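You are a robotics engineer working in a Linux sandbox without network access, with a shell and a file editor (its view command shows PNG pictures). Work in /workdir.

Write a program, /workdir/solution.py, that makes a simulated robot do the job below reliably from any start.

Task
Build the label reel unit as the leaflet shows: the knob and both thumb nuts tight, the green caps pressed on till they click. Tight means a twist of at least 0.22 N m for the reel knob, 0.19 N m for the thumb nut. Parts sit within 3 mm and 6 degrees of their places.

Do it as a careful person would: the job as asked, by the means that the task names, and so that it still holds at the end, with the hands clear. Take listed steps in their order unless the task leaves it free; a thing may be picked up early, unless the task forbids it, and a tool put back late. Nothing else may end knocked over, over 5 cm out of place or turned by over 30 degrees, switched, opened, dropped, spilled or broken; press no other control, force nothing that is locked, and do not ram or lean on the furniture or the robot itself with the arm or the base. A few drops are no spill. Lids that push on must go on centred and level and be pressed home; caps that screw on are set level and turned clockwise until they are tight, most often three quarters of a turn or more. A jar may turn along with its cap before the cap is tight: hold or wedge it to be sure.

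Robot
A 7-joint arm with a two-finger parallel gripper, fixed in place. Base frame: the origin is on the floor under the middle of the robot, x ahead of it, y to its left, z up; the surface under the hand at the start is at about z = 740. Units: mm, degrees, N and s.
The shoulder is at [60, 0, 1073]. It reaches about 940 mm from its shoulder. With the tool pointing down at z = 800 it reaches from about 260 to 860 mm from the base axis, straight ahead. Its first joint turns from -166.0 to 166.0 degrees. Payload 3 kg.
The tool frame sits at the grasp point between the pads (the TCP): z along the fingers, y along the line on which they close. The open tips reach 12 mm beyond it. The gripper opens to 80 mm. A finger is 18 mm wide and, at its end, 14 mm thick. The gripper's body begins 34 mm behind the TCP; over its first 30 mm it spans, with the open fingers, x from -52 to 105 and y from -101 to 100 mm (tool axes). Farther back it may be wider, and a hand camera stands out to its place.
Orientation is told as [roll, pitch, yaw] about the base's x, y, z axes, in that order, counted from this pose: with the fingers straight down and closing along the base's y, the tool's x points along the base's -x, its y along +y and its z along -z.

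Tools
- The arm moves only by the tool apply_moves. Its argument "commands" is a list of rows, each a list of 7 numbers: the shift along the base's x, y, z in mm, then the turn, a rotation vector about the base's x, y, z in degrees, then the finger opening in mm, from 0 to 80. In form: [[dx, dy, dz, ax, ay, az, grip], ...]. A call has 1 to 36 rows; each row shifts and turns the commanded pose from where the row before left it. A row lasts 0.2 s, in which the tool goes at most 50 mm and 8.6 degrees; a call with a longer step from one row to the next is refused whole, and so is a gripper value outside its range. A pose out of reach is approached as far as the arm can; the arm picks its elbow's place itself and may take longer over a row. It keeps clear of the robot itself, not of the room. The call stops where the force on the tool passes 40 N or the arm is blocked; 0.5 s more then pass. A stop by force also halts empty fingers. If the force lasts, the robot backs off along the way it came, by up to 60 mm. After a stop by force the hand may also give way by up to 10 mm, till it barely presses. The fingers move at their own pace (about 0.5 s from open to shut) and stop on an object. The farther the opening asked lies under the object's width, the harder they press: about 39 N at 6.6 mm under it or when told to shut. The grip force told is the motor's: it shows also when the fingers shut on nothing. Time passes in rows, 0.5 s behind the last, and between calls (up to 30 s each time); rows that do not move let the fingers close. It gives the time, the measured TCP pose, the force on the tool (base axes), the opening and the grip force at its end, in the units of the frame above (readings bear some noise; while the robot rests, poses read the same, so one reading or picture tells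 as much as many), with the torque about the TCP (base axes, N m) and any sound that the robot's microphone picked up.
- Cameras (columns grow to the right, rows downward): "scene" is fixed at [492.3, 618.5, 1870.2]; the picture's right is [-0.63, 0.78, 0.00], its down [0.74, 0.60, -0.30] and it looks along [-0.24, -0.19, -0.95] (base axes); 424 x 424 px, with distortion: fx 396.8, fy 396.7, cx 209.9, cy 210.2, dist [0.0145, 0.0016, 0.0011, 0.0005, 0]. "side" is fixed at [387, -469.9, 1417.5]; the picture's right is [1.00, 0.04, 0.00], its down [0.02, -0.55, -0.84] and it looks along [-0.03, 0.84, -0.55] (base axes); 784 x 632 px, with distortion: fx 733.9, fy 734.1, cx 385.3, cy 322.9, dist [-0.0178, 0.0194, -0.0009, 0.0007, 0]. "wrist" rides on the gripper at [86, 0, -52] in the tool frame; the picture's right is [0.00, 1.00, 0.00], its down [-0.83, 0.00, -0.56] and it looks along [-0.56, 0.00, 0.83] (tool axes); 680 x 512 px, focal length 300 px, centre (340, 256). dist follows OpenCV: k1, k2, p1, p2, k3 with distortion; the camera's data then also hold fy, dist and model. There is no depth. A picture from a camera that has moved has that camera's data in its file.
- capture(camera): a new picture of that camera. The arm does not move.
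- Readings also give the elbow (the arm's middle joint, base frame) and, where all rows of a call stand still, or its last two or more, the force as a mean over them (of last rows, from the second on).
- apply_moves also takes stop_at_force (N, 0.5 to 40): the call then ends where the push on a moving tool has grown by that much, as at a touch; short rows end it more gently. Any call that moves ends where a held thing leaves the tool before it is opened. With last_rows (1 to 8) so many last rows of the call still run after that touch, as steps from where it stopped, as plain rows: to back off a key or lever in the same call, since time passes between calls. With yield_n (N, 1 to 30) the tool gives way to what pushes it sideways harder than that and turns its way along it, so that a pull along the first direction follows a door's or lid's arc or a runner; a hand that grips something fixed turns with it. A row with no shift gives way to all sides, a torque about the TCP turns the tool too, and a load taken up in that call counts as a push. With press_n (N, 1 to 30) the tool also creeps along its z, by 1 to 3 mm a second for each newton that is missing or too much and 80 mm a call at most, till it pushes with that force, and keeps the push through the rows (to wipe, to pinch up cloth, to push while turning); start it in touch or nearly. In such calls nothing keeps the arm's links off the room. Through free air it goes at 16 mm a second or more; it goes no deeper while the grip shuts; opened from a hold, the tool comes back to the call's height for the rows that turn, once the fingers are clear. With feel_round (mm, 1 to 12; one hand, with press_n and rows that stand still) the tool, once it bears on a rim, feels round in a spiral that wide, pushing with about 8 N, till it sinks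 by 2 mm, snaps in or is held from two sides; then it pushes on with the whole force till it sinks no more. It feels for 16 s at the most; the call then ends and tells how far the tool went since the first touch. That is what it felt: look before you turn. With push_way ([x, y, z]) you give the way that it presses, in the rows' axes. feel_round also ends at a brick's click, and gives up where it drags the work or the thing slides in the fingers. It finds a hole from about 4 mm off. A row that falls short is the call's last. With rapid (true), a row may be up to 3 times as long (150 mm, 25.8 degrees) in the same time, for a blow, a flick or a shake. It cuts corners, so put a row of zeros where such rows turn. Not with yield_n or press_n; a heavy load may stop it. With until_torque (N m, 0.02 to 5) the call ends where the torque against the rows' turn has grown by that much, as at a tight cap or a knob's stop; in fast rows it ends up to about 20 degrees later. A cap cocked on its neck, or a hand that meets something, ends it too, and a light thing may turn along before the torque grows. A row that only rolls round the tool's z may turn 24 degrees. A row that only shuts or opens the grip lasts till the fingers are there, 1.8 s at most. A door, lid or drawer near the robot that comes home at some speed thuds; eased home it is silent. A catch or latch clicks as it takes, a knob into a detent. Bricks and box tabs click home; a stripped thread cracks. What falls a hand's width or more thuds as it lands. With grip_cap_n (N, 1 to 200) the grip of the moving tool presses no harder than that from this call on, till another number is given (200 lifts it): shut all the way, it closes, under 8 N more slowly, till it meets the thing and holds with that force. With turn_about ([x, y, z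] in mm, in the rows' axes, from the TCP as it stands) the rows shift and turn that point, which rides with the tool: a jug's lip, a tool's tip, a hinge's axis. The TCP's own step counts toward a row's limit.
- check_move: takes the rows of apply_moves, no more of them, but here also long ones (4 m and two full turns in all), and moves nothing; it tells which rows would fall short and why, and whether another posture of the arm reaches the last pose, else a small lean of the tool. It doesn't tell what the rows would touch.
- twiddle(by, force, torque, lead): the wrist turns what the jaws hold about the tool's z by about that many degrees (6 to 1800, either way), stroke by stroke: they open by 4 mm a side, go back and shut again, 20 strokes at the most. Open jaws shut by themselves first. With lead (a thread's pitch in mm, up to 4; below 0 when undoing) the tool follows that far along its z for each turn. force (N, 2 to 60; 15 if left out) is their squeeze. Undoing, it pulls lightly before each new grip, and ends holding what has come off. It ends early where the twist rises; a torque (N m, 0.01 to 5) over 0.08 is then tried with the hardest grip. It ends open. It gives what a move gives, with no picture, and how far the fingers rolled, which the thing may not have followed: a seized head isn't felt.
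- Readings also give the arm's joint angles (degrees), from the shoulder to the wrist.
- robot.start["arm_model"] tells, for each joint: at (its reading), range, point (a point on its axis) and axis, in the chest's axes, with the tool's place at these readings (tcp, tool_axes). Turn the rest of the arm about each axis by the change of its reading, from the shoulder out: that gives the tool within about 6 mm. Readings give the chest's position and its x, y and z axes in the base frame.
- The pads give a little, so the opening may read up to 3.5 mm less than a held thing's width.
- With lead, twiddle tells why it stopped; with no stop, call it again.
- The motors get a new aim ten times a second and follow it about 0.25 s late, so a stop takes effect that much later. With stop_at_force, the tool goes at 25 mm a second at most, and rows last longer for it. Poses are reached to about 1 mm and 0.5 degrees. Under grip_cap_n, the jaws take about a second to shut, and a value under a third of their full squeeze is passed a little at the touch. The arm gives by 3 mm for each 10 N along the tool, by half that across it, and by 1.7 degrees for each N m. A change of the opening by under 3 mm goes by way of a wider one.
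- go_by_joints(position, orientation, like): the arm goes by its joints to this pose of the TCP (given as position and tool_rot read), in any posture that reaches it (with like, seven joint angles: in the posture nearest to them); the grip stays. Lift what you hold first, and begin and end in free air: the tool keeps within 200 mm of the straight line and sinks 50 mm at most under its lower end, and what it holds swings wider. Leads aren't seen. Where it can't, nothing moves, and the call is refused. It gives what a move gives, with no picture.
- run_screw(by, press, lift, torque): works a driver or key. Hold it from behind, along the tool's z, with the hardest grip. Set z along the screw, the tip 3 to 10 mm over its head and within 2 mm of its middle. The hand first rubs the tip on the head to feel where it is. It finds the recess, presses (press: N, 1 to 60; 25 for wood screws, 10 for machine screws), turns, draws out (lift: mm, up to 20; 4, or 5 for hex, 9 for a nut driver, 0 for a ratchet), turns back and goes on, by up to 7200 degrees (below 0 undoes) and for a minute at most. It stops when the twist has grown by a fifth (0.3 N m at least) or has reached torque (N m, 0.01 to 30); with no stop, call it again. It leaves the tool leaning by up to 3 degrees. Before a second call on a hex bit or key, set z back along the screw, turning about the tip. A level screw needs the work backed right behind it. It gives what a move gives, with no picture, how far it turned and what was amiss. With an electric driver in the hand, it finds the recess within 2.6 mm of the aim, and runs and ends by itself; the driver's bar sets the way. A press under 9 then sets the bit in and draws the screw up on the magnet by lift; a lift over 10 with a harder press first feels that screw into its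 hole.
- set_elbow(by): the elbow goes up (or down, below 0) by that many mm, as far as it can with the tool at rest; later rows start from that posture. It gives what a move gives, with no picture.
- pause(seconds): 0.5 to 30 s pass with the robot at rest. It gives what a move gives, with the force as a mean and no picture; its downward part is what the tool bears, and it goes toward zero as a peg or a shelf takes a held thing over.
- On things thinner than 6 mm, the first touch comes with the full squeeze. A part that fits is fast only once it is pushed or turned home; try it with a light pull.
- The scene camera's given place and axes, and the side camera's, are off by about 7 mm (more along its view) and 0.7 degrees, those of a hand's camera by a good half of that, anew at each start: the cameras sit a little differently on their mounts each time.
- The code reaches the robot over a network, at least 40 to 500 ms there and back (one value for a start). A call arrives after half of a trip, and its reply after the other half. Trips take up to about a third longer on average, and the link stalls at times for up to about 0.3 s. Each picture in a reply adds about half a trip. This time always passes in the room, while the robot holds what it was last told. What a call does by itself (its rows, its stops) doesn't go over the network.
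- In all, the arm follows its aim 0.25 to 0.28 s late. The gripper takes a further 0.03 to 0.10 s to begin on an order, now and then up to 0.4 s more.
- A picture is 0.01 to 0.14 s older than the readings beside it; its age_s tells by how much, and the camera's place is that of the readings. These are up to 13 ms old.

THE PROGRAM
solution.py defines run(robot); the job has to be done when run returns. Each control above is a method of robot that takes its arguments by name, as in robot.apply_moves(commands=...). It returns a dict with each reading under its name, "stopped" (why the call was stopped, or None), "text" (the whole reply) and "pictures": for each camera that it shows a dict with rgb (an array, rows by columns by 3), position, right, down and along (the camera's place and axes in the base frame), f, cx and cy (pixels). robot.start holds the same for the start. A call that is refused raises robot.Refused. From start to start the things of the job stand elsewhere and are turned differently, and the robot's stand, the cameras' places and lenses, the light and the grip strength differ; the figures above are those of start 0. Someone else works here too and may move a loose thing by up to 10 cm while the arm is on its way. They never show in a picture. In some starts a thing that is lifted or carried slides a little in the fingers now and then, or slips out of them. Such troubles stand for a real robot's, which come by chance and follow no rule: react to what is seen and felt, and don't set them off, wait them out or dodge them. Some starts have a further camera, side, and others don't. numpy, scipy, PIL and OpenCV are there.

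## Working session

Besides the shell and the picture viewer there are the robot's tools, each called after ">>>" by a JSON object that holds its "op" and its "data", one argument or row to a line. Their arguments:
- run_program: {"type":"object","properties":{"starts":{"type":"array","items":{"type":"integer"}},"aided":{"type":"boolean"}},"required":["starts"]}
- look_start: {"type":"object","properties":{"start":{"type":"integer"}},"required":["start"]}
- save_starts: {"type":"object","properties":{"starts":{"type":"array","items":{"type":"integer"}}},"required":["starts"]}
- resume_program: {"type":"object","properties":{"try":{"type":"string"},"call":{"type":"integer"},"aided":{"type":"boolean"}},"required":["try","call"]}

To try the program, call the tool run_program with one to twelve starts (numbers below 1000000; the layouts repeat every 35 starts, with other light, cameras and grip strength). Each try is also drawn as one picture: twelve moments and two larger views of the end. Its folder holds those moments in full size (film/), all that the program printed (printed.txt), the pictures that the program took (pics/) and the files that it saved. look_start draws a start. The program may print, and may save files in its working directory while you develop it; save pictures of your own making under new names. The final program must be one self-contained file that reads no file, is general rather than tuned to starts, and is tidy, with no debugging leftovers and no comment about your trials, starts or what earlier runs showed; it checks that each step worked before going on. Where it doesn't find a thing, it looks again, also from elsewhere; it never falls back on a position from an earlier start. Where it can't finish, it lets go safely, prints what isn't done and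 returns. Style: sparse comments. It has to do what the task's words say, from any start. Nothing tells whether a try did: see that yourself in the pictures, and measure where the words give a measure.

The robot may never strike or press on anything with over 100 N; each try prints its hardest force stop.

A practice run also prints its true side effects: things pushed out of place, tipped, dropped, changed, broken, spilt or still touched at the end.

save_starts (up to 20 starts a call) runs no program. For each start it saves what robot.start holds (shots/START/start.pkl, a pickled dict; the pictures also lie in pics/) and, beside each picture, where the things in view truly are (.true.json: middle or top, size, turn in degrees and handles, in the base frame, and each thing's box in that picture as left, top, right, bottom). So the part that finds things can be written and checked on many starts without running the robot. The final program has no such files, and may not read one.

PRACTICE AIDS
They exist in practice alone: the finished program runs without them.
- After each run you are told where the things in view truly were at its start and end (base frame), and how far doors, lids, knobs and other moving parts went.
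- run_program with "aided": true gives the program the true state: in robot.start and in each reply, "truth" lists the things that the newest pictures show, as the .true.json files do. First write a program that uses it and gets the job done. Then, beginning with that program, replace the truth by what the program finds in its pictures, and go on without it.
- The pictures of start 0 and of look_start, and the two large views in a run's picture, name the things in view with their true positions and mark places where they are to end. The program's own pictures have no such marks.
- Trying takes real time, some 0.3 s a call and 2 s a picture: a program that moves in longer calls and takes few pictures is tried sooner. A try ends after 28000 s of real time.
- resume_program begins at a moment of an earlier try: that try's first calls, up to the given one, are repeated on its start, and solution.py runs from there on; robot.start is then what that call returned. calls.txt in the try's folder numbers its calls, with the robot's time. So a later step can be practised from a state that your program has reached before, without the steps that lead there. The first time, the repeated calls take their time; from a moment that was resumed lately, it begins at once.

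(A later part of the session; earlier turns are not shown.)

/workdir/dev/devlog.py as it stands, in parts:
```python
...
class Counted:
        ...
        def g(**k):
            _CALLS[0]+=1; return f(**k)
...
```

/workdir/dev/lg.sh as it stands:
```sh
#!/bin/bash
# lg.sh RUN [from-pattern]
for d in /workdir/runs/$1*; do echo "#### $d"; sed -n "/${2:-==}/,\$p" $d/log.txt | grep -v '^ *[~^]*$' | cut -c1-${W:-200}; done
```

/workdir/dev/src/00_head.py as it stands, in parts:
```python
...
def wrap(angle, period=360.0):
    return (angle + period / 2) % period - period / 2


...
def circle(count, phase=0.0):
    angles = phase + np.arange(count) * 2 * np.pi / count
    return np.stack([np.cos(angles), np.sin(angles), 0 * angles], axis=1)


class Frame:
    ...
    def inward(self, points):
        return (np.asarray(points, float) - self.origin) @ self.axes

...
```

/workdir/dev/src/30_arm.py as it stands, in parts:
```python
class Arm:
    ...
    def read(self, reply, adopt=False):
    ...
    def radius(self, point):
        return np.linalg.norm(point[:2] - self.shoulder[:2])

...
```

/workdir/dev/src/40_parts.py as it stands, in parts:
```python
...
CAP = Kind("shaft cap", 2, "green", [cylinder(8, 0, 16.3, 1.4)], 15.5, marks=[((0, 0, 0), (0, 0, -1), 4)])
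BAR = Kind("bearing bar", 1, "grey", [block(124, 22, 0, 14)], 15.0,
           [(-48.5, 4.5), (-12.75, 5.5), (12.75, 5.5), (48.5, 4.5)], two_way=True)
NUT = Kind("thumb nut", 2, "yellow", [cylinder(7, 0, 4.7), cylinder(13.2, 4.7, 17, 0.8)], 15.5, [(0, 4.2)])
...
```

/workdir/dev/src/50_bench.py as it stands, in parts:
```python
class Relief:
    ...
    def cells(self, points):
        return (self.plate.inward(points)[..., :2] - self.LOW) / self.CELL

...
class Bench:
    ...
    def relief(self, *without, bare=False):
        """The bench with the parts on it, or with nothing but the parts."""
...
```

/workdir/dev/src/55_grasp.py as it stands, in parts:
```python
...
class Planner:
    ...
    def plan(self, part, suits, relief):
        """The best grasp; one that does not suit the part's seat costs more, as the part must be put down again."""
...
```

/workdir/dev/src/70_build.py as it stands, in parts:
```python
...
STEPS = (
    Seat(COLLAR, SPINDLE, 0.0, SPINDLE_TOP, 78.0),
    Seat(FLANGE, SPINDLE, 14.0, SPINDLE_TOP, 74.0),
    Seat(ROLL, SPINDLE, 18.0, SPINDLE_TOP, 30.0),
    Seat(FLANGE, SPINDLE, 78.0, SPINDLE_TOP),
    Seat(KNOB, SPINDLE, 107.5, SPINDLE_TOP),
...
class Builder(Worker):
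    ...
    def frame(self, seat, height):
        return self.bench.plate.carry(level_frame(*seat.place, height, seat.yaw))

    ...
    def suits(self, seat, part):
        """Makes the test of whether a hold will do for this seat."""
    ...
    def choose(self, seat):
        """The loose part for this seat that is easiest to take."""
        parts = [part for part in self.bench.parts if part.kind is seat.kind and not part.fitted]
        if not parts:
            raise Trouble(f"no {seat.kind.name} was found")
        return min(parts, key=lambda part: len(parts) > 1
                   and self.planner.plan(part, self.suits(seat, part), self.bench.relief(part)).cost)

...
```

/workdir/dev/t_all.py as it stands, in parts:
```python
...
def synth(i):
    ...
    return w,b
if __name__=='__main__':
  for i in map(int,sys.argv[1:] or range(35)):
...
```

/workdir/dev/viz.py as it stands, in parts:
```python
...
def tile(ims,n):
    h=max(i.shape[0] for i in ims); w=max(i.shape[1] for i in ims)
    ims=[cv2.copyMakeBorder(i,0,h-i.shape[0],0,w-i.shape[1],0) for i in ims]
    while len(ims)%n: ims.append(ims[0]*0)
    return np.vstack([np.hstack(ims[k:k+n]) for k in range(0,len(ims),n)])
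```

>>> {"op": "run_program", "data": {
  "starts": [0,1,6],
  "aided": true
}}

```text
start 0: the program ran to its end; ended at 1686 s after 481 calls; force stops 0; side effects: none; picture: runs/018_start0/film.png
truly, at the start (base frame, mm): spacer collar middle [70.0, 741.0, 747.0], turned -79.0 degrees; reel flange middle [179.0, 589.0, 751.0], turned 164.0 degrees; reel flange middle [-16.0, 602.0, 751.0], turned 156.0 degrees; small label roll middle [214.0, 757.0, 770.0], turned -132.0 degrees; label sensor middle [239.0, 676.0, 763.0], turned -16.0 degrees; drive roller middle [681.0, 366.0, 772.0], turned 87.0 degrees; pressure roller middle [610.0, 351.0, 772.0], turned 142.0 degrees; guide roller middle [535.0, 69.0, 772.0], turned 48.0 degrees; guide roller middle [475.0, 294.0, 772.0], turned 50.0 degrees; bearing bar middle [200.0, 374.0, 747.0], turned 173.0 degrees; reel knob middle [68.0, 467.0, 750.0], turned -62.0 degrees; thumb nut middle [278.0, 238.0, 748.0], turned -53.0 degrees; thumb nut middle [729.0, 267.0, 748.0], turned -153.0 degrees; shaft cap middle [522.0, 430.0, 748.0], turned 19.0 degrees; shaft cap middle [542.0, 209.0, 748.0], turned -158.0 degrees; small parts tray middle [436.0, 221.0, 744.0], turned -45.0 degrees
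truly, at the end (base frame, mm): spacer collar middle [272.0, 547.0, 767.0], turned -100.0 degrees; reel flange middle [271.0, 547.0, 849.0], turned 90.0 degrees; reel flange middle [271.0, 547.0, 785.0], turned 91.0 degrees; small label roll middle [271.0, 547.0, 808.0], turned -156.0 degrees; label sensor middle [239.0, 676.0, 763.0], turned -16.0 degrees; drive roller middle [681.0, 366.0, 772.0], turned 87.0 degrees; pressure roller middle [610.0, 351.0, 772.0], turned 142.0 degrees; guide roller middle [535.0, 69.0, 772.0], turned 48.0 degrees; guide roller middle [475.0, 294.0, 772.0], turned 50.0 degrees; bearing bar middle [335.0, 414.0, 835.0], turned -45.0 degrees; reel knob middle [272.0, 547.0, 870.0], turned -137.0 degrees; thumb nut middle [300.0, 448.0, 850.0], turned -95.0 degrees; thumb nut middle [368.0, 380.0, 850.0], turned -140.0 degrees; shaft cap middle [522.0, 430.0, 748.0], turned 19.0 degrees; shaft cap middle [542.0, 209.0, 748.0], turned -158.0 degrees; leaflet middle [524.0, 661.0, 873.0], turned -48.0 degrees

start 1: the program ran to its end; ended at 234 s after 76 calls; force stops 0; side effects: lu bridge is still touched; picture: runs/018_start1/film.png
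truly, at the start (base frame, mm): spacer collar middle [382.0, 356.0, 747.0], turned 152.0 degrees; reel flange middle [493.0, 213.0, 751.0], turned 141.0 degrees; reel flange middle [289.0, 395.0, 751.0], turned -150.0 degrees; small label roll middle [353.0, 507.0, 770.0], turned -127.0 degrees; label sensor middle [468.0, 664.0, 763.0], turned -111.0 degrees; drive roller middle [888.0, 117.0, 772.0], turned 163.0 degrees; pressure roller middle [529.0, 70.0, 772.0], turned -19.0 degrees; guide roller middle [731.0, 86.0, 772.0], turned -135.0 degrees; guide roller middle [876.0, 240.0, 772.0], turned -144.0 degrees; bearing bar middle [627.0, -33.0, 747.0], turned -47.0 degrees; reel knob middle [435.0, 533.0, 750.0], turned 168.0 degrees; thumb nut middle [698.0, -134.0, 748.0], turned 59.0 degrees; thumb nut middle [361.0, 244.0, 748.0], turned 42.0 degrees; shaft cap middle [713.0, 337.0, 748.0], turned -176.0 degrees; shaft cap middle [449.0, 133.0, 748.0], turned 7.0 degrees
truly, at the end (base frame, mm): spacer collar middle [382.0, 356.0, 747.0], turned 152.0 degrees; reel flange middle [493.0, 213.0, 751.0], turned 141.0 degrees; reel flange middle [289.0, 395.0, 751.0], turned -150.0 degrees; small label roll middle [353.0, 507.0, 770.0], turned -127.0 degrees; label sensor middle [468.0, 664.0, 763.0], turned -111.0 degrees; drive roller middle [888.0, 117.0, 772.0], turned 163.0 degrees; pressure roller middle [529.0, 70.0, 772.0], turned -19.0 degrees; guide roller middle [731.0, 86.0, 772.0], turned -135.0 degrees; guide roller middle [876.0, 240.0, 772.0], turned -144.0 degrees; bearing bar middle [558.0, 241.0, 927.0], turned -36.0 degrees; reel knob middle [435.0, 533.0, 750.0], turned 168.0 degrees; thumb nut middle [698.0, -134.0, 748.0], turned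 59.0 degrees; thumb nut middle [361.0, 244.0, 748.0], turned 42.0 degrees; shaft cap middle [713.0, 337.0, 748.0], turned -176.0 degrees; shaft cap middle [449.0, 133.0, 748.0], turned 7.0 degrees; small parts tray middle [697.0, 56.0, 744.0], turned -37.0 degrees

start 6: the program ran to its end; ended at 1336 s after 419 calls; force stops 0; side effects: none; picture: runs/018_start6/film.png
truly, at the start (base frame, mm): spacer collar middle [457.0, 477.0, 747.0], turned 61.0 degrees; reel flange middle [275.0, 235.0, 751.0], turned -37.0 degrees; reel flange middle [222.0, 381.0, 751.0], turned -64.0 degrees; small label roll middle [407.0, 419.0, 770.0], turned 84.0 degrees; label sensor middle [583.0, 384.0, 763.0], turned -118.0 degrees; drive roller middle [512.0, 93.0, 772.0], turned -9.0 degrees; pressure roller middle [592.0, -88.0, 772.0], turned -139.0 degrees; guide roller middle [426.0, 151.0, 772.0], turned -162.0 degrees; guide roller middle [752.0, 189.0, 772.0], turned -173.0 degrees; bearing bar middle [427.0, 79.0, 747.0], turned 136.0 degrees; reel knob middle [165.0, 466.0, 750.0], turned -112.0 degrees; thumb nut middle [410.0, 220.0, 748.0], turned 166.0 degrees; thumb nut middle [666.0, 323.0, 748.0], turned 21.0 degrees; shaft cap middle [904.0, 24.0, 748.0], turned 122.0 degrees; shaft cap middle [849.0, -9.0, 748.0], turned 104.0 degrees
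truly, at the end (base frame, mm): spacer collar middle [484.0, 335.0, 767.0], turned 60.0 degrees; reel flange middle [484.0, 335.0, 849.0], turned -37.0 degrees; reel flange middle [484.0, 335.0, 785.0], turned -89.0 degrees; small label roll middle [484.0, 336.0, 808.0], turned 54.0 degrees; label sensor middle [583.0, 384.0, 763.0], turned -118.0 degrees; drive roller middle [512.0, 93.0, 772.0], turned -9.0 degrees; pressure roller middle [592.0, -88.0, 772.0], turned -139.0 degrees; guide roller middle [426.0, 151.0, 772.0], turned -162.0 degrees; guide roller middle [752.0, 189.0, 772.0], turned -173.0 degrees; bearing bar middle [546.0, 202.0, 835.0], turned 135.0 degrees; reel knob middle [484.0, 335.0, 870.0], turned -180.0 degrees; thumb nut middle [512.0, 236.0, 850.0], turned 115.0 degrees; thumb nut middle [581.0, 168.0, 850.0], turned -13.0 degrees; shaft cap middle [904.0, 24.0, 748.0], turned 122.0 degrees; shaft cap middle [849.0, -9.0, 748.0], turned 104.0 degrees; leaflet middle [707.0, 473.0, 873.0], turned -44.0 degrees
```

```bash
cd /workdir; cat dev/all.txt; grep -h "==\|twiddle\|yaw\|ramp\|hand \|end \|Error\|Trouble" runs/018_start1/log.txt | sed 's/stopped in.*//; s/the twist at the wrist//; s/^[0-9|]* *//' | cut -c1-150
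```

```text
0 0 0 0 1 0 0 0 5 0 0 0 0 10 0 0 35s
1 1 0 0 0 0 0 3 4 0 4 0 5 1 0 0 39s
2 7 0 0 0 0 0 0 4 0 1 27*shaft cap NONE:shaft cap 1 0 1 65s
3 0 0 5 0 0 5 0 4 0 4 0 0 0 0 20*thumb nut 88s
4 0 0 0 0 0 7 3 4 0 3 0 13*shaft cap NONE:bearing bar 0 NONE:thumb nut 116s
5 0 0 0 0 1 2 1 18*label sensor 0 5 1 0 3 0 NONE:thumb nut 69s
6 2 0 0 0 0 0 0 18*label sensor 0 0 0 18*shaft cap 1 13 18 56s
7 7 0 0 0 18*reel knob 0 0 3 1 0 0 2 1 0 0 47s
8 1 0 0 0 0 0 0 17*label sensor 1 1 0 0 1 0 18*thumb nut 40s
9 15 0 0 0 0 0 1 5 0 0 2 14*shaft cap 1 NONE:thumb nut NONE:thumb nut 68s
10 0 0 0 0 0 0 0 3 0 0 0 2 8 0 0 37s
11 23 0 0 0 0 0 0 14*label sensor 0 0 0 NONE:shaft cap 1 0 0 65s
12 7 0 0 0 1 0 0 3 0 1 0 0 1 0 2 48s
13 2 0 0 0 1 0 0 4 0 4 0 0 1 0 NONE:thumb nut 58s
14 0 0 0 1 23*reel knob 0 0 3 0 4 0 16*shaft cap 1 0 0 43s
15 0 0 0 0 0 12 0 17*label sensor 0 2 0 0 0 0 0 50s
16 0 0 1 0 0 0 0 8 0 10 0 NONE:shaft cap NONE:bearing bar 0 NONE:thumb nut 58s
17 0 0 0 0 0 1 0 3 0 0 0 NONE:shaft cap 1 4 NONE:thumb nut 67s
18 5 0 0 0 0 0 0 23*label sensor 0 0 0 3 1 0 0 36s
19 13 0 0 0 3 0 1 4 1 28*guide roller 0 0 0 0 3 43s
20 10 0 0 0 1 0 8 4 0 1 0 0 0 0 5 40s
21 2 0 2 0 0 0 1 5 0 2 0 13 1 0 0 40s
22 1 0 2 0 0 0 2 4 0 2 0 0 11 0 0 35s
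23 2 0 1 0 0 1 0 3 0 0 3 18*shaft cap 0 0 22*thumb nut 40s
24 1 0 0 0 29*reel knob 0 0 3 0 0 27*shaft cap 32*shaft cap 6 0 0 51s
25 0 0 1 6 3 0 1 4 0 0 0 19*shaft cap 1 0 2 47s
26 0 0 0 0 0 0 0 6 0 1 0 0 0 0 5 30s
27 6 0 1 0 19 0 2 3 0 0 0 0 NONE:bearing bar 0 0 28s
28 2 0 0 0 17*reel knob 0 0 4 0 2 0 2 NONE:bearing bar 0 14*thumb nut 29s
29 0 0 0 0 1 0 0 3 0 0 0 0 1 0 20*thumb nut 31s
30 0 0 0 0 23*reel knob 0 0 3 0 0 0 NONE:shaft cap 0 0 0 34s
31 1 0 0 1 0 0 0 22 0 2 0 5 0 3 17 55s
32 0 0 0 0 0 1 0 3 0 0 0 5 NONE:bearing bar 1 13*thumb nut 47s
33 1 0 0 0 0 0 0 4 0 0 0 13 NONE:bearing bar 0 0 47s
34 0 0 0 0 0 0 0 19*label sensor 0 2 0 23*shaft cap 1 0 2 40s
== bearing bar
raise Trouble(f"the {seat.kind.name} does not go on")
<run_path>.Trouble: the bearing bar does not go on
raise Trouble(f"there is no free spot for the {kind.name}")
<run_path>.Trouble: there is no free spot for the bearing bar
```

```bash
cd /workdir; for s in 0 6; do echo "#### $s"; grep -h "==\|twiddle\|yaw\|ramp\|hand \|end \|Error\|Trouble" runs/018_start$s/log.txt | sed 's/stopped in.*//; s/the twist at the wrist//; s/^[0-9|]* *//; s/tcp.*Mz//' | cut -c1-110; done
```

```text
#### 0
== bearing bar
== thumb nut
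twiddle  0.00 w 40.10 0.00  fingers rolled:990.0 strokes:7
yaw (34.0, 854.0)
twiddle  -0.01 w 38.80 0.00  fingers rolled:890.0 strokes:6
yaw (-140.0, 851.0)
twiddle  -0.01 w 38.80 0.00  rose to the torque asked for fingers rolled:285.0 strokes:4
yaw (-75.0, 850.0)
ramp 2.50 (-75.0, 850.0) -0.04 39.40
hand 42.90 M 0.15 w 25.00 F [0.1 0.8 -0.2] (-77.0, 850.0)
hand 40.50 M 0.23 w 25.00 F [0.4 1.2 -0.8] (-79.0, 850.0)
hand 37.80 M 0.15 w 25.00 F [-0.1 -0.6 0.0] (-80.0, 850.0)
hand 35.30 M 0.12 w 25.40 F [0.0 0.1 0.3] (-80.0, 850.0)
hand 32.80 M 0.10 w 25.30 F [0.6 -1.4 0.3] (-80.0, 850.0)
hand 30.20 M 0.11 w 25.20 F [-0.2 -0.2 0.3] (-80.0, 850.0)
hand 27.80 M -0.01 w 25.10 F [0.1 4.6 -0.2] (-80.0, 850.0)
hand 25.50 M 0.20 w 25.10 F [-0.8 0.5 0.3] (-80.0, 850.0)
hand 23.20 M 0.29 w 24.80 F [0.3 -1.2 0.3] (-82.0, 850.0)
hand 20.70 M 0.28 w 24.80 F [-1.5 2.3 1.1] (-84.0, 850.0)
hand 18.40 M 0.35 w 24.80 F [-2.0 2.8 -0.4] (-86.0, 850.0)
hand 15.80 M 0.40 w 24.80 F [-2.7 0.5 0.9] (-88.0, 850.0)
hand 13.40 M 0.34 w 24.80 F [-0.6 -3.3 2.8] (-90.0, 850.0)
hand 10.70 M 0.38 w 24.80 F [2.5 3.5 -0.2] (-91.0, 850.0)
hand 8.60 M 0.40 w 24.90 F [0.6 0.3 0.8] (-92.0, 850.0)
hand 5.70 M 0.37 w 25.20 F [-2.6 3.0 -0.2] (-93.0, 850.0)
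hand 3.40 M 0.32 w 25.30 F [-1.5 2.1 -0.1] (-93.0, 850.0)
hand 0.80 M 0.34 w 25.50 F [-0.2 3.0 -0.6] (-93.0, 850.0)
hand -1.70 M 0.21 w 25.50 F [-1.5 2.5 -0.3] (-94.0, 850.0)
hand -4.40 M 0.21 w 25.50 F [-1.3 -1.8 1.4] (-94.0, 850.0)
hand -6.90 M 0.20 w 25.50 F [1.1 1.4 -0.2] (-94.0, 850.0)
hand -9.60 M 0.11 w 25.10 F [-1.1 0.4 0.2] (-94.0, 850.0)
hand -12.10 M 0.12 w 25.00 F [-0.1 -1.2 1.3] (-94.0, 850.0)
hand -14.90 M 0.07 w 24.90 F [-0.2 -0.1 1.9] (-94.0, 850.0)
hand -17.20 M 0.17 w 24.80 F [0.7 -0.2 0.3] (-94.0, 850.0)
hand -19.50 M 0.30 w 24.80 F [0.1 2.2 -0.4] (-94.0, 850.0)
hand -21.60 M 0.45 w 24.80 F [1.1 0.8 -0.1] (-94.0, 850.0)
hand -23.90 M 0.41 w 24.90 F [-1.0 -1.5 2.0] (-95.0, 850.0)
end (-95.0, 850.0)
== thumb nut
twiddle  0.02 w 40.60 0.10  fingers rolled:990.0 strokes:7
yaw (-9.0, 854.0)
twiddle  0.00 w 40.00 0.00  fingers rolled:900.0 strokes:6
yaw (178.0, 851.0)
twiddle  0.01 w 39.00 0.10  rose to the torque asked for fingers rolled:284.0 strokes:4
yaw (-111.0, 850.0)
twiddle 0.12  0.02 w 40.30 0.00  rose to the torque asked for fingers rolled:1.0 strokes:2
yaw (-117.0, 850.0)
twiddle 0.18  -0.03 w 39.00 0.00  rose to the torque asked for fingers rolled:1.0 strokes:2
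yaw (-123.0, 850.0)
twiddle 0.24  0.02 w 39.50 0.10  fingers rolled:120.0 strokes:3
yaw (-124.0, 850.0)
twiddle 0.3  -0.03 w 39.70 0.20  fingers rolled:120.0 strokes:3
yaw (-126.0, 850.0)
twiddle 0.36  -0.02 w 40.50 0.10  fingers rolled:120.0 strokes:3
yaw (-127.0, 850.0)
ramp 8 (-127.0, 850.0) -0.07 38.60
hand 37.40 M 0.18 w 24.80 F [-1.0 -1.5 0.1] (-128.0, 850.0)
hand 29.80 M 0.33 w 24.80 F [-0.2 -1.0 0.4] (-134.0, 850.0)
hand 21.60 M 0.32 w 24.80 F [0.5 -0.2 -0.1] (-139.0, 850.0)
hand 13.50 M 0.29 w 25.20 F [1.5 1.4 0.8] (-139.0, 850.0)
hand 5.40 M 0.10 w 25.00 F [-3.1 3.0 0.3] (-139.0, 850.0)
hand -2.80 M 0.03 w 25.00 F [0.2 1.6 -0.3] (-139.0, 850.0)
hand -10.40 M 0.43 w 25.30 F [0.2 0.3 -0.3] (-139.0, 850.0)
hand -18.40 M 0.21 w 25.30 F [0.9 -2.1 0.4] (-140.0, 850.0)
end (-140.0, 850.0)
== spacer collar
== reel flange
TROUBLE the hand cannot get at the reel flange
TROUBLE the hand cannot get at the reel flange
== label roll
== reel flange
== reel knob
twiddle  0.05 w 54.80 0.10  fingers rolled:970.0 strokes:6
yaw (3.0, 875.0)
twiddle  -0.01 w 54.80 0.00  fingers rolled:900.0 strokes:6
yaw (-177.0, 871.0)
twiddle  0.02 w 54.60 0.10  rose to the torque asked for fingers rolled:274.0 strokes:4
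yaw (-105.0, 870.0)
twiddle 0.14  -0.02 w 54.60 0.10  rose to the torque asked for fingers rolled:2.0 strokes:2
yaw (-111.0, 870.0)
twiddle 0.22  0.04 w 54.00 0.00  rose to the torque asked for fingers rolled:1.0 strokes:2
yaw (-129.0, 870.0)
ramp 2.50 (-129.0, 870.0) 0.14 38.80
hand 43.20 M 0.24 w 34.90 F [2.9 2.0 0.8] (-129.0, 870.0)
hand 40.40 M 0.14 w 34.50 F [1.3 0.4 0.6] (-129.0, 870.0)
hand 38.00 M 0.14 w 34.40 F [-1.0 0.2 2.4] (-129.0, 870.0)
hand 36.20 M 0.21 w 34.40 F [0.4 -0.7 4.0] (-130.0, 870.0)
hand 33.50 M 0.44 w 34.40 F [2.3 2.4 2.2] (-132.0, 870.0)
hand 31.10 M 0.51 w 34.40 F [0.6 -0.5 3.5] (-134.0, 870.0)
end (-134.0, 870.0)
twiddle 0.4  -0.01 w 54.60 0.10  fingers rolled:120.0 strokes:3
yaw (-137.0, 870.0)
#### 6
== bearing bar
== thumb nut
twiddle  -0.03 w 39.00 0.20  fingers rolled:1020.0 strokes:7
yaw (-150.0, 854.0)
twiddle  0.02 w 39.00 0.20  fingers rolled:900.0 strokes:6
yaw (29.0, 851.0)
twiddle  -0.01 w 39.00 0.00  rose to the torque asked for fingers rolled:235.0 strokes:4
yaw (137.0, 850.0)
ramp 2.50 (137.0, 850.0) 0.01 31.00
hand 42.40 M 0.11 w 25.60 F [0.9 1.3 0.4] (135.0, 850.0)
hand 40.00 M 0.09 w 25.60 F [-0.2 0.3 -0.3] (135.0, 850.0)
hand 37.60 M 0.04 w 25.40 F [-2.0 -0.5 -0.2] (135.0, 850.0)
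hand 35.00 M 0.06 w 25.30 F [-0.2 0.8 -0.4] (135.0, 850.0)
hand 32.40 M 0.00 w 24.70 F [-0.1 0.4 0.2] (135.0, 850.0)
hand 30.10 M 0.12 w 24.60 F [-2.9 0.5 0.2] (134.0, 850.0)
hand 27.60 M 0.19 w 24.60 F [-3.0 -1.8 0.8] (132.0, 850.0)
hand 25.10 M 0.11 w 24.60 F [-0.3 -1.2 0.2] (130.0, 850.0)
hand 22.70 M 0.20 w 24.60 F [-4.3 -0.9 3.1] (128.0, 850.0)
hand 20.30 M 0.19 w 24.60 F [-2.1 -1.1 3.3] (126.0, 850.0)
hand 18.00 M 0.27 w 24.60 F [-1.1 0.0 2.6] (124.0, 850.0)
hand 15.40 M 0.23 w 24.60 F [-0.3 -1.1 1.7] (122.0, 850.0)
hand 12.80 M 0.34 w 24.60 F [-1.1 -0.4 2.6] (120.0, 850.0)
hand 10.60 M 0.34 w 24.60 F [-0.1 0.5 3.7] (118.0, 850.0)
hand 7.70 M 0.29 w 25.10 F [2.2 0.7 2.6] (117.0, 850.0)
hand 5.50 M 0.30 w 25.20 F [-0.2 -0.1 3.0] (117.0, 850.0)
hand 2.70 M 0.26 w 25.30 F [-0.1 0.1 3.3] (117.0, 850.0)
hand 0.10 M 0.23 w 25.40 F [-1.6 -0.9 3.8] (117.0, 850.0)
hand -2.30 M 0.17 w 25.40 F [-0.3 1.1 0.5] (116.0, 850.0)
hand -4.80 M 0.17 w 25.40 F [-2.7 -0.1 0.3] (116.0, 850.0)
hand -7.40 M 0.20 w 25.30 F [0.6 -0.3 0.2] (116.0, 850.0)
hand -9.90 M 0.08 w 25.30 F [0.0 -0.1 3.2] (116.0, 850.0)
hand -12.80 M 0.05 w 25.10 F [-0.6 -0.4 2.4] (116.0, 850.0)
hand -15.10 M -0.02 w 25.00 F [-1.1 1.1 -0.2] (116.0, 850.0)
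hand -17.50 M 0.10 w 24.90 F [-0.2 0.0 -0.1] (116.0, 850.0)
hand -19.80 M 0.25 w 24.90 F [1.6 -0.4 0.6] (116.0, 850.0)
hand -21.90 M 0.25 w 25.00 F [-0.2 2.0 0.8] (116.0, 850.0)
hand -24.60 M 0.32 w 24.80 F [1.1 4.6 -0.6] (115.0, 850.0)
end (115.0, 850.0)
== thumb nut
twiddle  0.02 w 40.00 0.00  fingers rolled:1030.0 strokes:7
yaw (80.0, 854.0)
twiddle  -0.01 w 38.90 0.00  fingers rolled:930.0 strokes:6
yaw (-131.0, 851.0)
twiddle  0.01 w 38.90 0.00  rose to the torque asked for fingers rolled:209.0 strokes:4
yaw (4.0, 850.0)
twiddle 0.12  0.00 w 40.10 0.00  rose to the torque asked for fingers rolled:0.0 strokes:2
yaw (0.0, 850.0)
twiddle 0.18  -0.01 w 38.70 0.10  rose to the torque asked for fingers rolled:1.0 strokes:2
yaw (-3.0, 850.0)
twiddle 0.24  0.01 w 39.30 0.10  fingers rolled:120.0 strokes:3
yaw (-5.0, 850.0)
twiddle 0.3  0.00 w 38.80 0.10  fingers rolled:120.0 strokes:2
yaw (-6.0, 850.0)
twiddle 0.36  -0.01 w 39.30 0.00  fingers rolled:120.0 strokes:2
yaw (-7.0, 850.0)
ramp 8 (-7.0, 850.0) -0.04 31.20
hand 37.20 M 0.21 w 24.80 F [-0.9 0.1 0.6] (-7.0, 850.0)
hand 29.70 M 0.42 w 25.00 F [-1.1 1.1 -0.1] (-11.0, 850.0)
hand 21.30 M 0.21 w 25.60 F [-0.9 1.8 -0.4] (-12.0, 850.0)
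hand 12.90 M 0.09 w 25.60 F [-1.1 4.1 0.5] (-12.0, 850.0)
hand 4.90 M 0.06 w 24.80 F [-0.3 4.5 0.3] (-12.0, 850.0)
hand -2.50 M 0.23 w 24.90 F [-0.2 0.6 0.7] (-13.0, 850.0)
hand -10.60 M 0.26 w 25.50 F [-0.7 3.7 0.4] (-13.0, 850.0)
hand -18.70 M 0.09 w 25.40 F [-0.3 4.3 -0.7] (-13.0, 850.0)
end (-13.0, 850.0)
== spacer collar
== reel flange
== label roll
== reel flange
== reel knob
twiddle  0.02 w 54.10 0.10  fingers rolled:1010.0 strokes:7
yaw (-74.0, 874.0)
twiddle  0.00 w 54.00 0.00  fingers rolled:900.0 strokes:6
yaw (105.0, 871.0)
twiddle  0.03 w 53.60 0.10  rose to the torque asked for fingers rolled:234.0 strokes:4
yaw (-147.0, 870.0)
twiddle 0.14  0.00 w 53.50 0.00  rose to the torque asked for fingers rolled:1.0 strokes:2
yaw (-153.0, 870.0)
twiddle 0.22  -0.02 w 53.50 0.00  rose to the torque asked for fingers rolled:2.0 strokes:2
yaw (-159.0, 870.0)
ramp 2.50 (-159.0, 870.0) -0.04 31.20
hand 42.80 M 0.22 w 35.00 F [-0.6 -0.2 0.2] (-159.0, 870.0)
hand 40.20 M 0.08 w 34.50 F [0.3 -0.2 0.4] (-159.0, 870.0)
hand 37.80 M 0.15 w 34.40 F [0.9 -0.1 2.7] (-159.0, 870.0)
hand 35.60 M 0.18 w 34.40 F [-0.3 2.8 0.9] (-161.0, 870.0)
hand 33.10 M 0.36 w 34.40 F [-0.2 3.6 1.3] (-163.0, 870.0)
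hand 30.80 M 0.24 w 34.40 F [0.0 3.5 2.9] (-165.0, 870.0)
hand 28.00 M 0.38 w 34.40 F [0.6 2.9 2.4] (-167.0, 870.0)
hand 25.80 M 0.46 w 34.40 F [1.4 0.8 0.4] (-169.0, 870.0)
hand 23.30 M 0.42 w 34.40 F [-2.3 0.2 2.3] (-171.0, 870.0)
hand 20.90 M 0.48 w 34.40 F [-3.1 -0.4 0.9] (-173.0, 870.0)
hand 18.50 M 0.42 w 34.40 F [-4.6 0.8 2.5] (-175.0, 870.0)
hand 16.10 M 0.65 w 34.40 F [-1.2 3.3 2.0] (-177.0, 870.0)
end (-178.0, 870.0)
twiddle 0.4  -0.04 w 53.20 0.00  rose to the torque asked for fingers rolled:110.0 strokes:4
yaw (-180.0, 870.0)
```

```bash
cd /workdir; W=190 dev/lg.sh 018_start1 | head -60
```

```text
#### /workdir/runs/018_start1
37|64|77 == bearing bar
40|99|78   plan 0.73 [287.1 -193.9 -5.0] pitch 0.00 roll -43.63 38.00
43|105|79   gone? bearing bar [627.2 -33.2 746.8] 0.00 1.00
43|105|81   find bearing bar 0.56 0.64 [733.3 -97.9 750.8] FALLEN
52|128|93   identify [(0.59, 10), (0.58, 0), (0.55, 51), (0.54, 47)]
52|128|93   examined 0.59 [720.6 -82.3 747.8] axis [-1.3 -1.2 9.8] TRUE err [6.6 -6.3 0.8] tilt 0 vs 10
52|128|96   plan 19.91 [387.9 -162.5 -6.0] pitch 0.00 roll -58.08 43.97
55|146|96   near 0.46 1.00 [-0.5 -3.6 0.0] 1.13
59|153|97   grip 21.80 of 22.00 27.30 at [-0.2 -0.1 -1.7] j [15, 52, -25, 96, 31, 40, 41]
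63|160|97   hold [-0.2 -0.0 0.3] 0.29 [-0.3 0.0 0.3] 0.28
64|163|97   centred [0.1 0.5 0.3]
65|165|97   down [63.8 -35.1 96.9] want 68.00 True
66|167|97   pressed [63.7 -35.2 96.8]
67|168|97   down [63.7 -35.1 96.8] want 68.00 True
68|174|97     [ in row 8: it sank and bears again, or is held from two sides; the commanded pose i   ]
68|174|97   pressed [59.9 -36.4 82.9]
69|175|97   down [60.2 -36.2 82.8] want 68.00 True
70|193|97   pressed [59.9 -38.7 83.2]
71|194|97   down [59.1 -38.6 83.0] want 68.00 True
72|211|97   pressed [59.9 -37.2 83.0]
73|212|97   down [59.8 -37.4 83.0] want 68.00 True
74|230|97   pressed [55.5 -44.9 78.3]
75|232|97   TROUBLE the bearing bar does not go on
76|234|98 Traceback (most recent call last):
  File "solution.py", line 1755, in fit
    if self.place(seat, part):
  File "solution.py", line 1740, in place
    self.insert(seat)
  File "solution.py", line 1625, in insert
    raise Trouble(f"the {seat.kind.name} does not go on")
<run_path>.Trouble: the bearing bar does not go on
During handling of the above exception, another exception occurred:
Traceback (most recent call last):
  File "solution.py", line 1860, in run
    w.fit(STEPS[12])
  File "solution.py", line 1765, in fit
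    self.back_off()
  File "solution.py", line 1521, in back_off
    self.set_down(is_level)
  File "solution.py", line 1458, in set_down
    pose, frame = self.planner.parking(self.bench, part, self.held, suits, away_from)
  File "solution.py", line 1161, in parking
    raise Trouble(f"there is no free spot for the {kind.name}")
<run_path>.Trouble: there is no free spot for the bearing bar
```

```bash
cd /workdir
cat > dev/t_none.py <<'E'
exec(open('/workdir/dev/t_all.py').read().split("if __name__")[0])
ims=[]
for i in map(int,sys.argv[1:]):
    w,b=synth(i); rel0=b.relief(); loose={p:p.frame for p in b.parts}
    im=cv2.cvtColor(np.clip(255-(rel0.heights-740)**.6*16,0,255).astype(np.uint8),cv2.COLOR_GRAY2BGR)
    for seat in STEPS:
        if seat.kind in (CAP,NUT,BAR):
            part=w.choose(seat); su=w.suits(seat,part); g=w.planner.plan(part,su,b.relief(part))
            if g.pose is None:
                now={p:p.frame for p in b.parts}
                for p in b.parts: p.frame=loose[p]
                g0=w.planner.plan(part,lambda h:True,b.relief(part))
                for p in b.parts: p.frame=now[p]
                alone=w.planner.plan(part,lambda h:True,b.fixed)
                print(i,seat.kind.name,b.plate.inward(part.middle).round(),round(wrap(part.frame.yaw-b.plate.yaw,180)),'r',round(w.arm.radius(part.middle)),'start',round(g0.cost,1),'alone',round(alone.cost,1),flush=True)
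                cv2.circle(im,tuple(rel0.cells(part.middle).astype(int)),12,(0,0,255),1)
        else: part=[p for p in b.parts if p.kind is seat.kind and not p.fitted][0]
        part.fitted=True; part.frame=w.frame(seat,seat.height)
    im=im[60:330,100:600][::-1].copy(); cv2.putText(im,str(i),(5,20),0,.7,(255,0,0),2); ims.append(im)
cv2.imwrite(f'/workdir/dev/t{sys.argv[1]}.png',tile(ims,3))
E
(python3 dev/t_none.py 2 4 5 9 11 13 > /tmp/a.txt &) ; python3 dev/t_none.py 16 17 27 28 30 32 33; sleep 20; cat /tmp/a.txt; grep -h "near" runs/016_start{0,1,6,7}/log.txt | awk '{print $3}' | sort -n | tr '\n' ' '
```

```text
16 shaft cap [-14.  90. -12.] 3 r 760 start inf alone 5.0
16 bearing bar [  52. -136.  -13.] 13 r 541 start inf alone inf
16 thumb nut [ 23. 101. -12.] 7 r 773 start 17.4 alone 10.5
17 shaft cap [ 55. -88. -12.] 33 r 484 start 19.9 alone 19.9
17 thumb nut [161. -38. -12.] 32 r 552 start 12.6 alone 12.6
27 bearing bar [ -16. -103.  -13.] 15 r 522 start inf alone inf
28 bearing bar [  63. -119.  -13.] 0 r 454 start inf alone inf
30 shaft cap [228. 246. -12.] -41 r 860 start inf alone inf
32 bearing bar [  16. -108.  -13.] -4 r 464 start inf alone inf
33 bearing bar [ -62. -104.  -13.] 6 r 516 start inf alone inf
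2 shaft cap [ 108. -205.  -12.] 55 r 366 start inf alone 2.6
4 bearing bar [ 17. 118. -13.] 2 r 771 start inf alone inf
4 thumb nut [-30. -87. -12.] 76 r 563 start 13.0 alone 13.0
5 thumb nut [ 10. -89. -12.] -87 r 491 start 24.5 alone 17.7
9 thumb nut [ 29. 102. -12.] 32 r 740 start 9.8 alone 9.8
9 thumb nut [-38. -89. -12.] 10 r 539 start 13.2 alone 13.2
11 shaft cap [142. -43. -12.] 74 r 558 start inf alone inf
0.84 0.84 0.86 0.86 0.86 0.87 0.88 0.88 0.88 0.88 0.88 0.89 0.89 0.89 0.90 0.90 0.90 0.90 0.90 0.91 0.91 0.91 0.91 0.91 0.91 0.92 0.92 0.92 0.92 0.92 0.92 0.93 0.93 0.93 0.93 0.93 0.93 0.93 0.93 0.94 0.94 0.94 0.94 0.95 0.95 0.95 0.95 0.95 0.95 0.95 0.95 0.96 0.96 0.96 0.96 0.96 0.97 0.97 0.97 0.98 0.98 0.98 0.98 0.99 0.99 1.00 1.00 1.00 
```

```bash
cd /workdir; sleep 15; cat /tmp/a.txt | tail -2; python3 -c "
import cv2,numpy as np
a=cv2.imread('dev/t2.png');b=cv2.imread('dev/t16.png');cv2.imwrite('dev/t.png',np.vstack([a,b]))"
```

```text
11 shaft cap [142. -43. -12.] 74 r 558 start inf alone inf
13 thumb nut [151. -39. -12.] 1 r 598 start 16.2 alone 16.2
```

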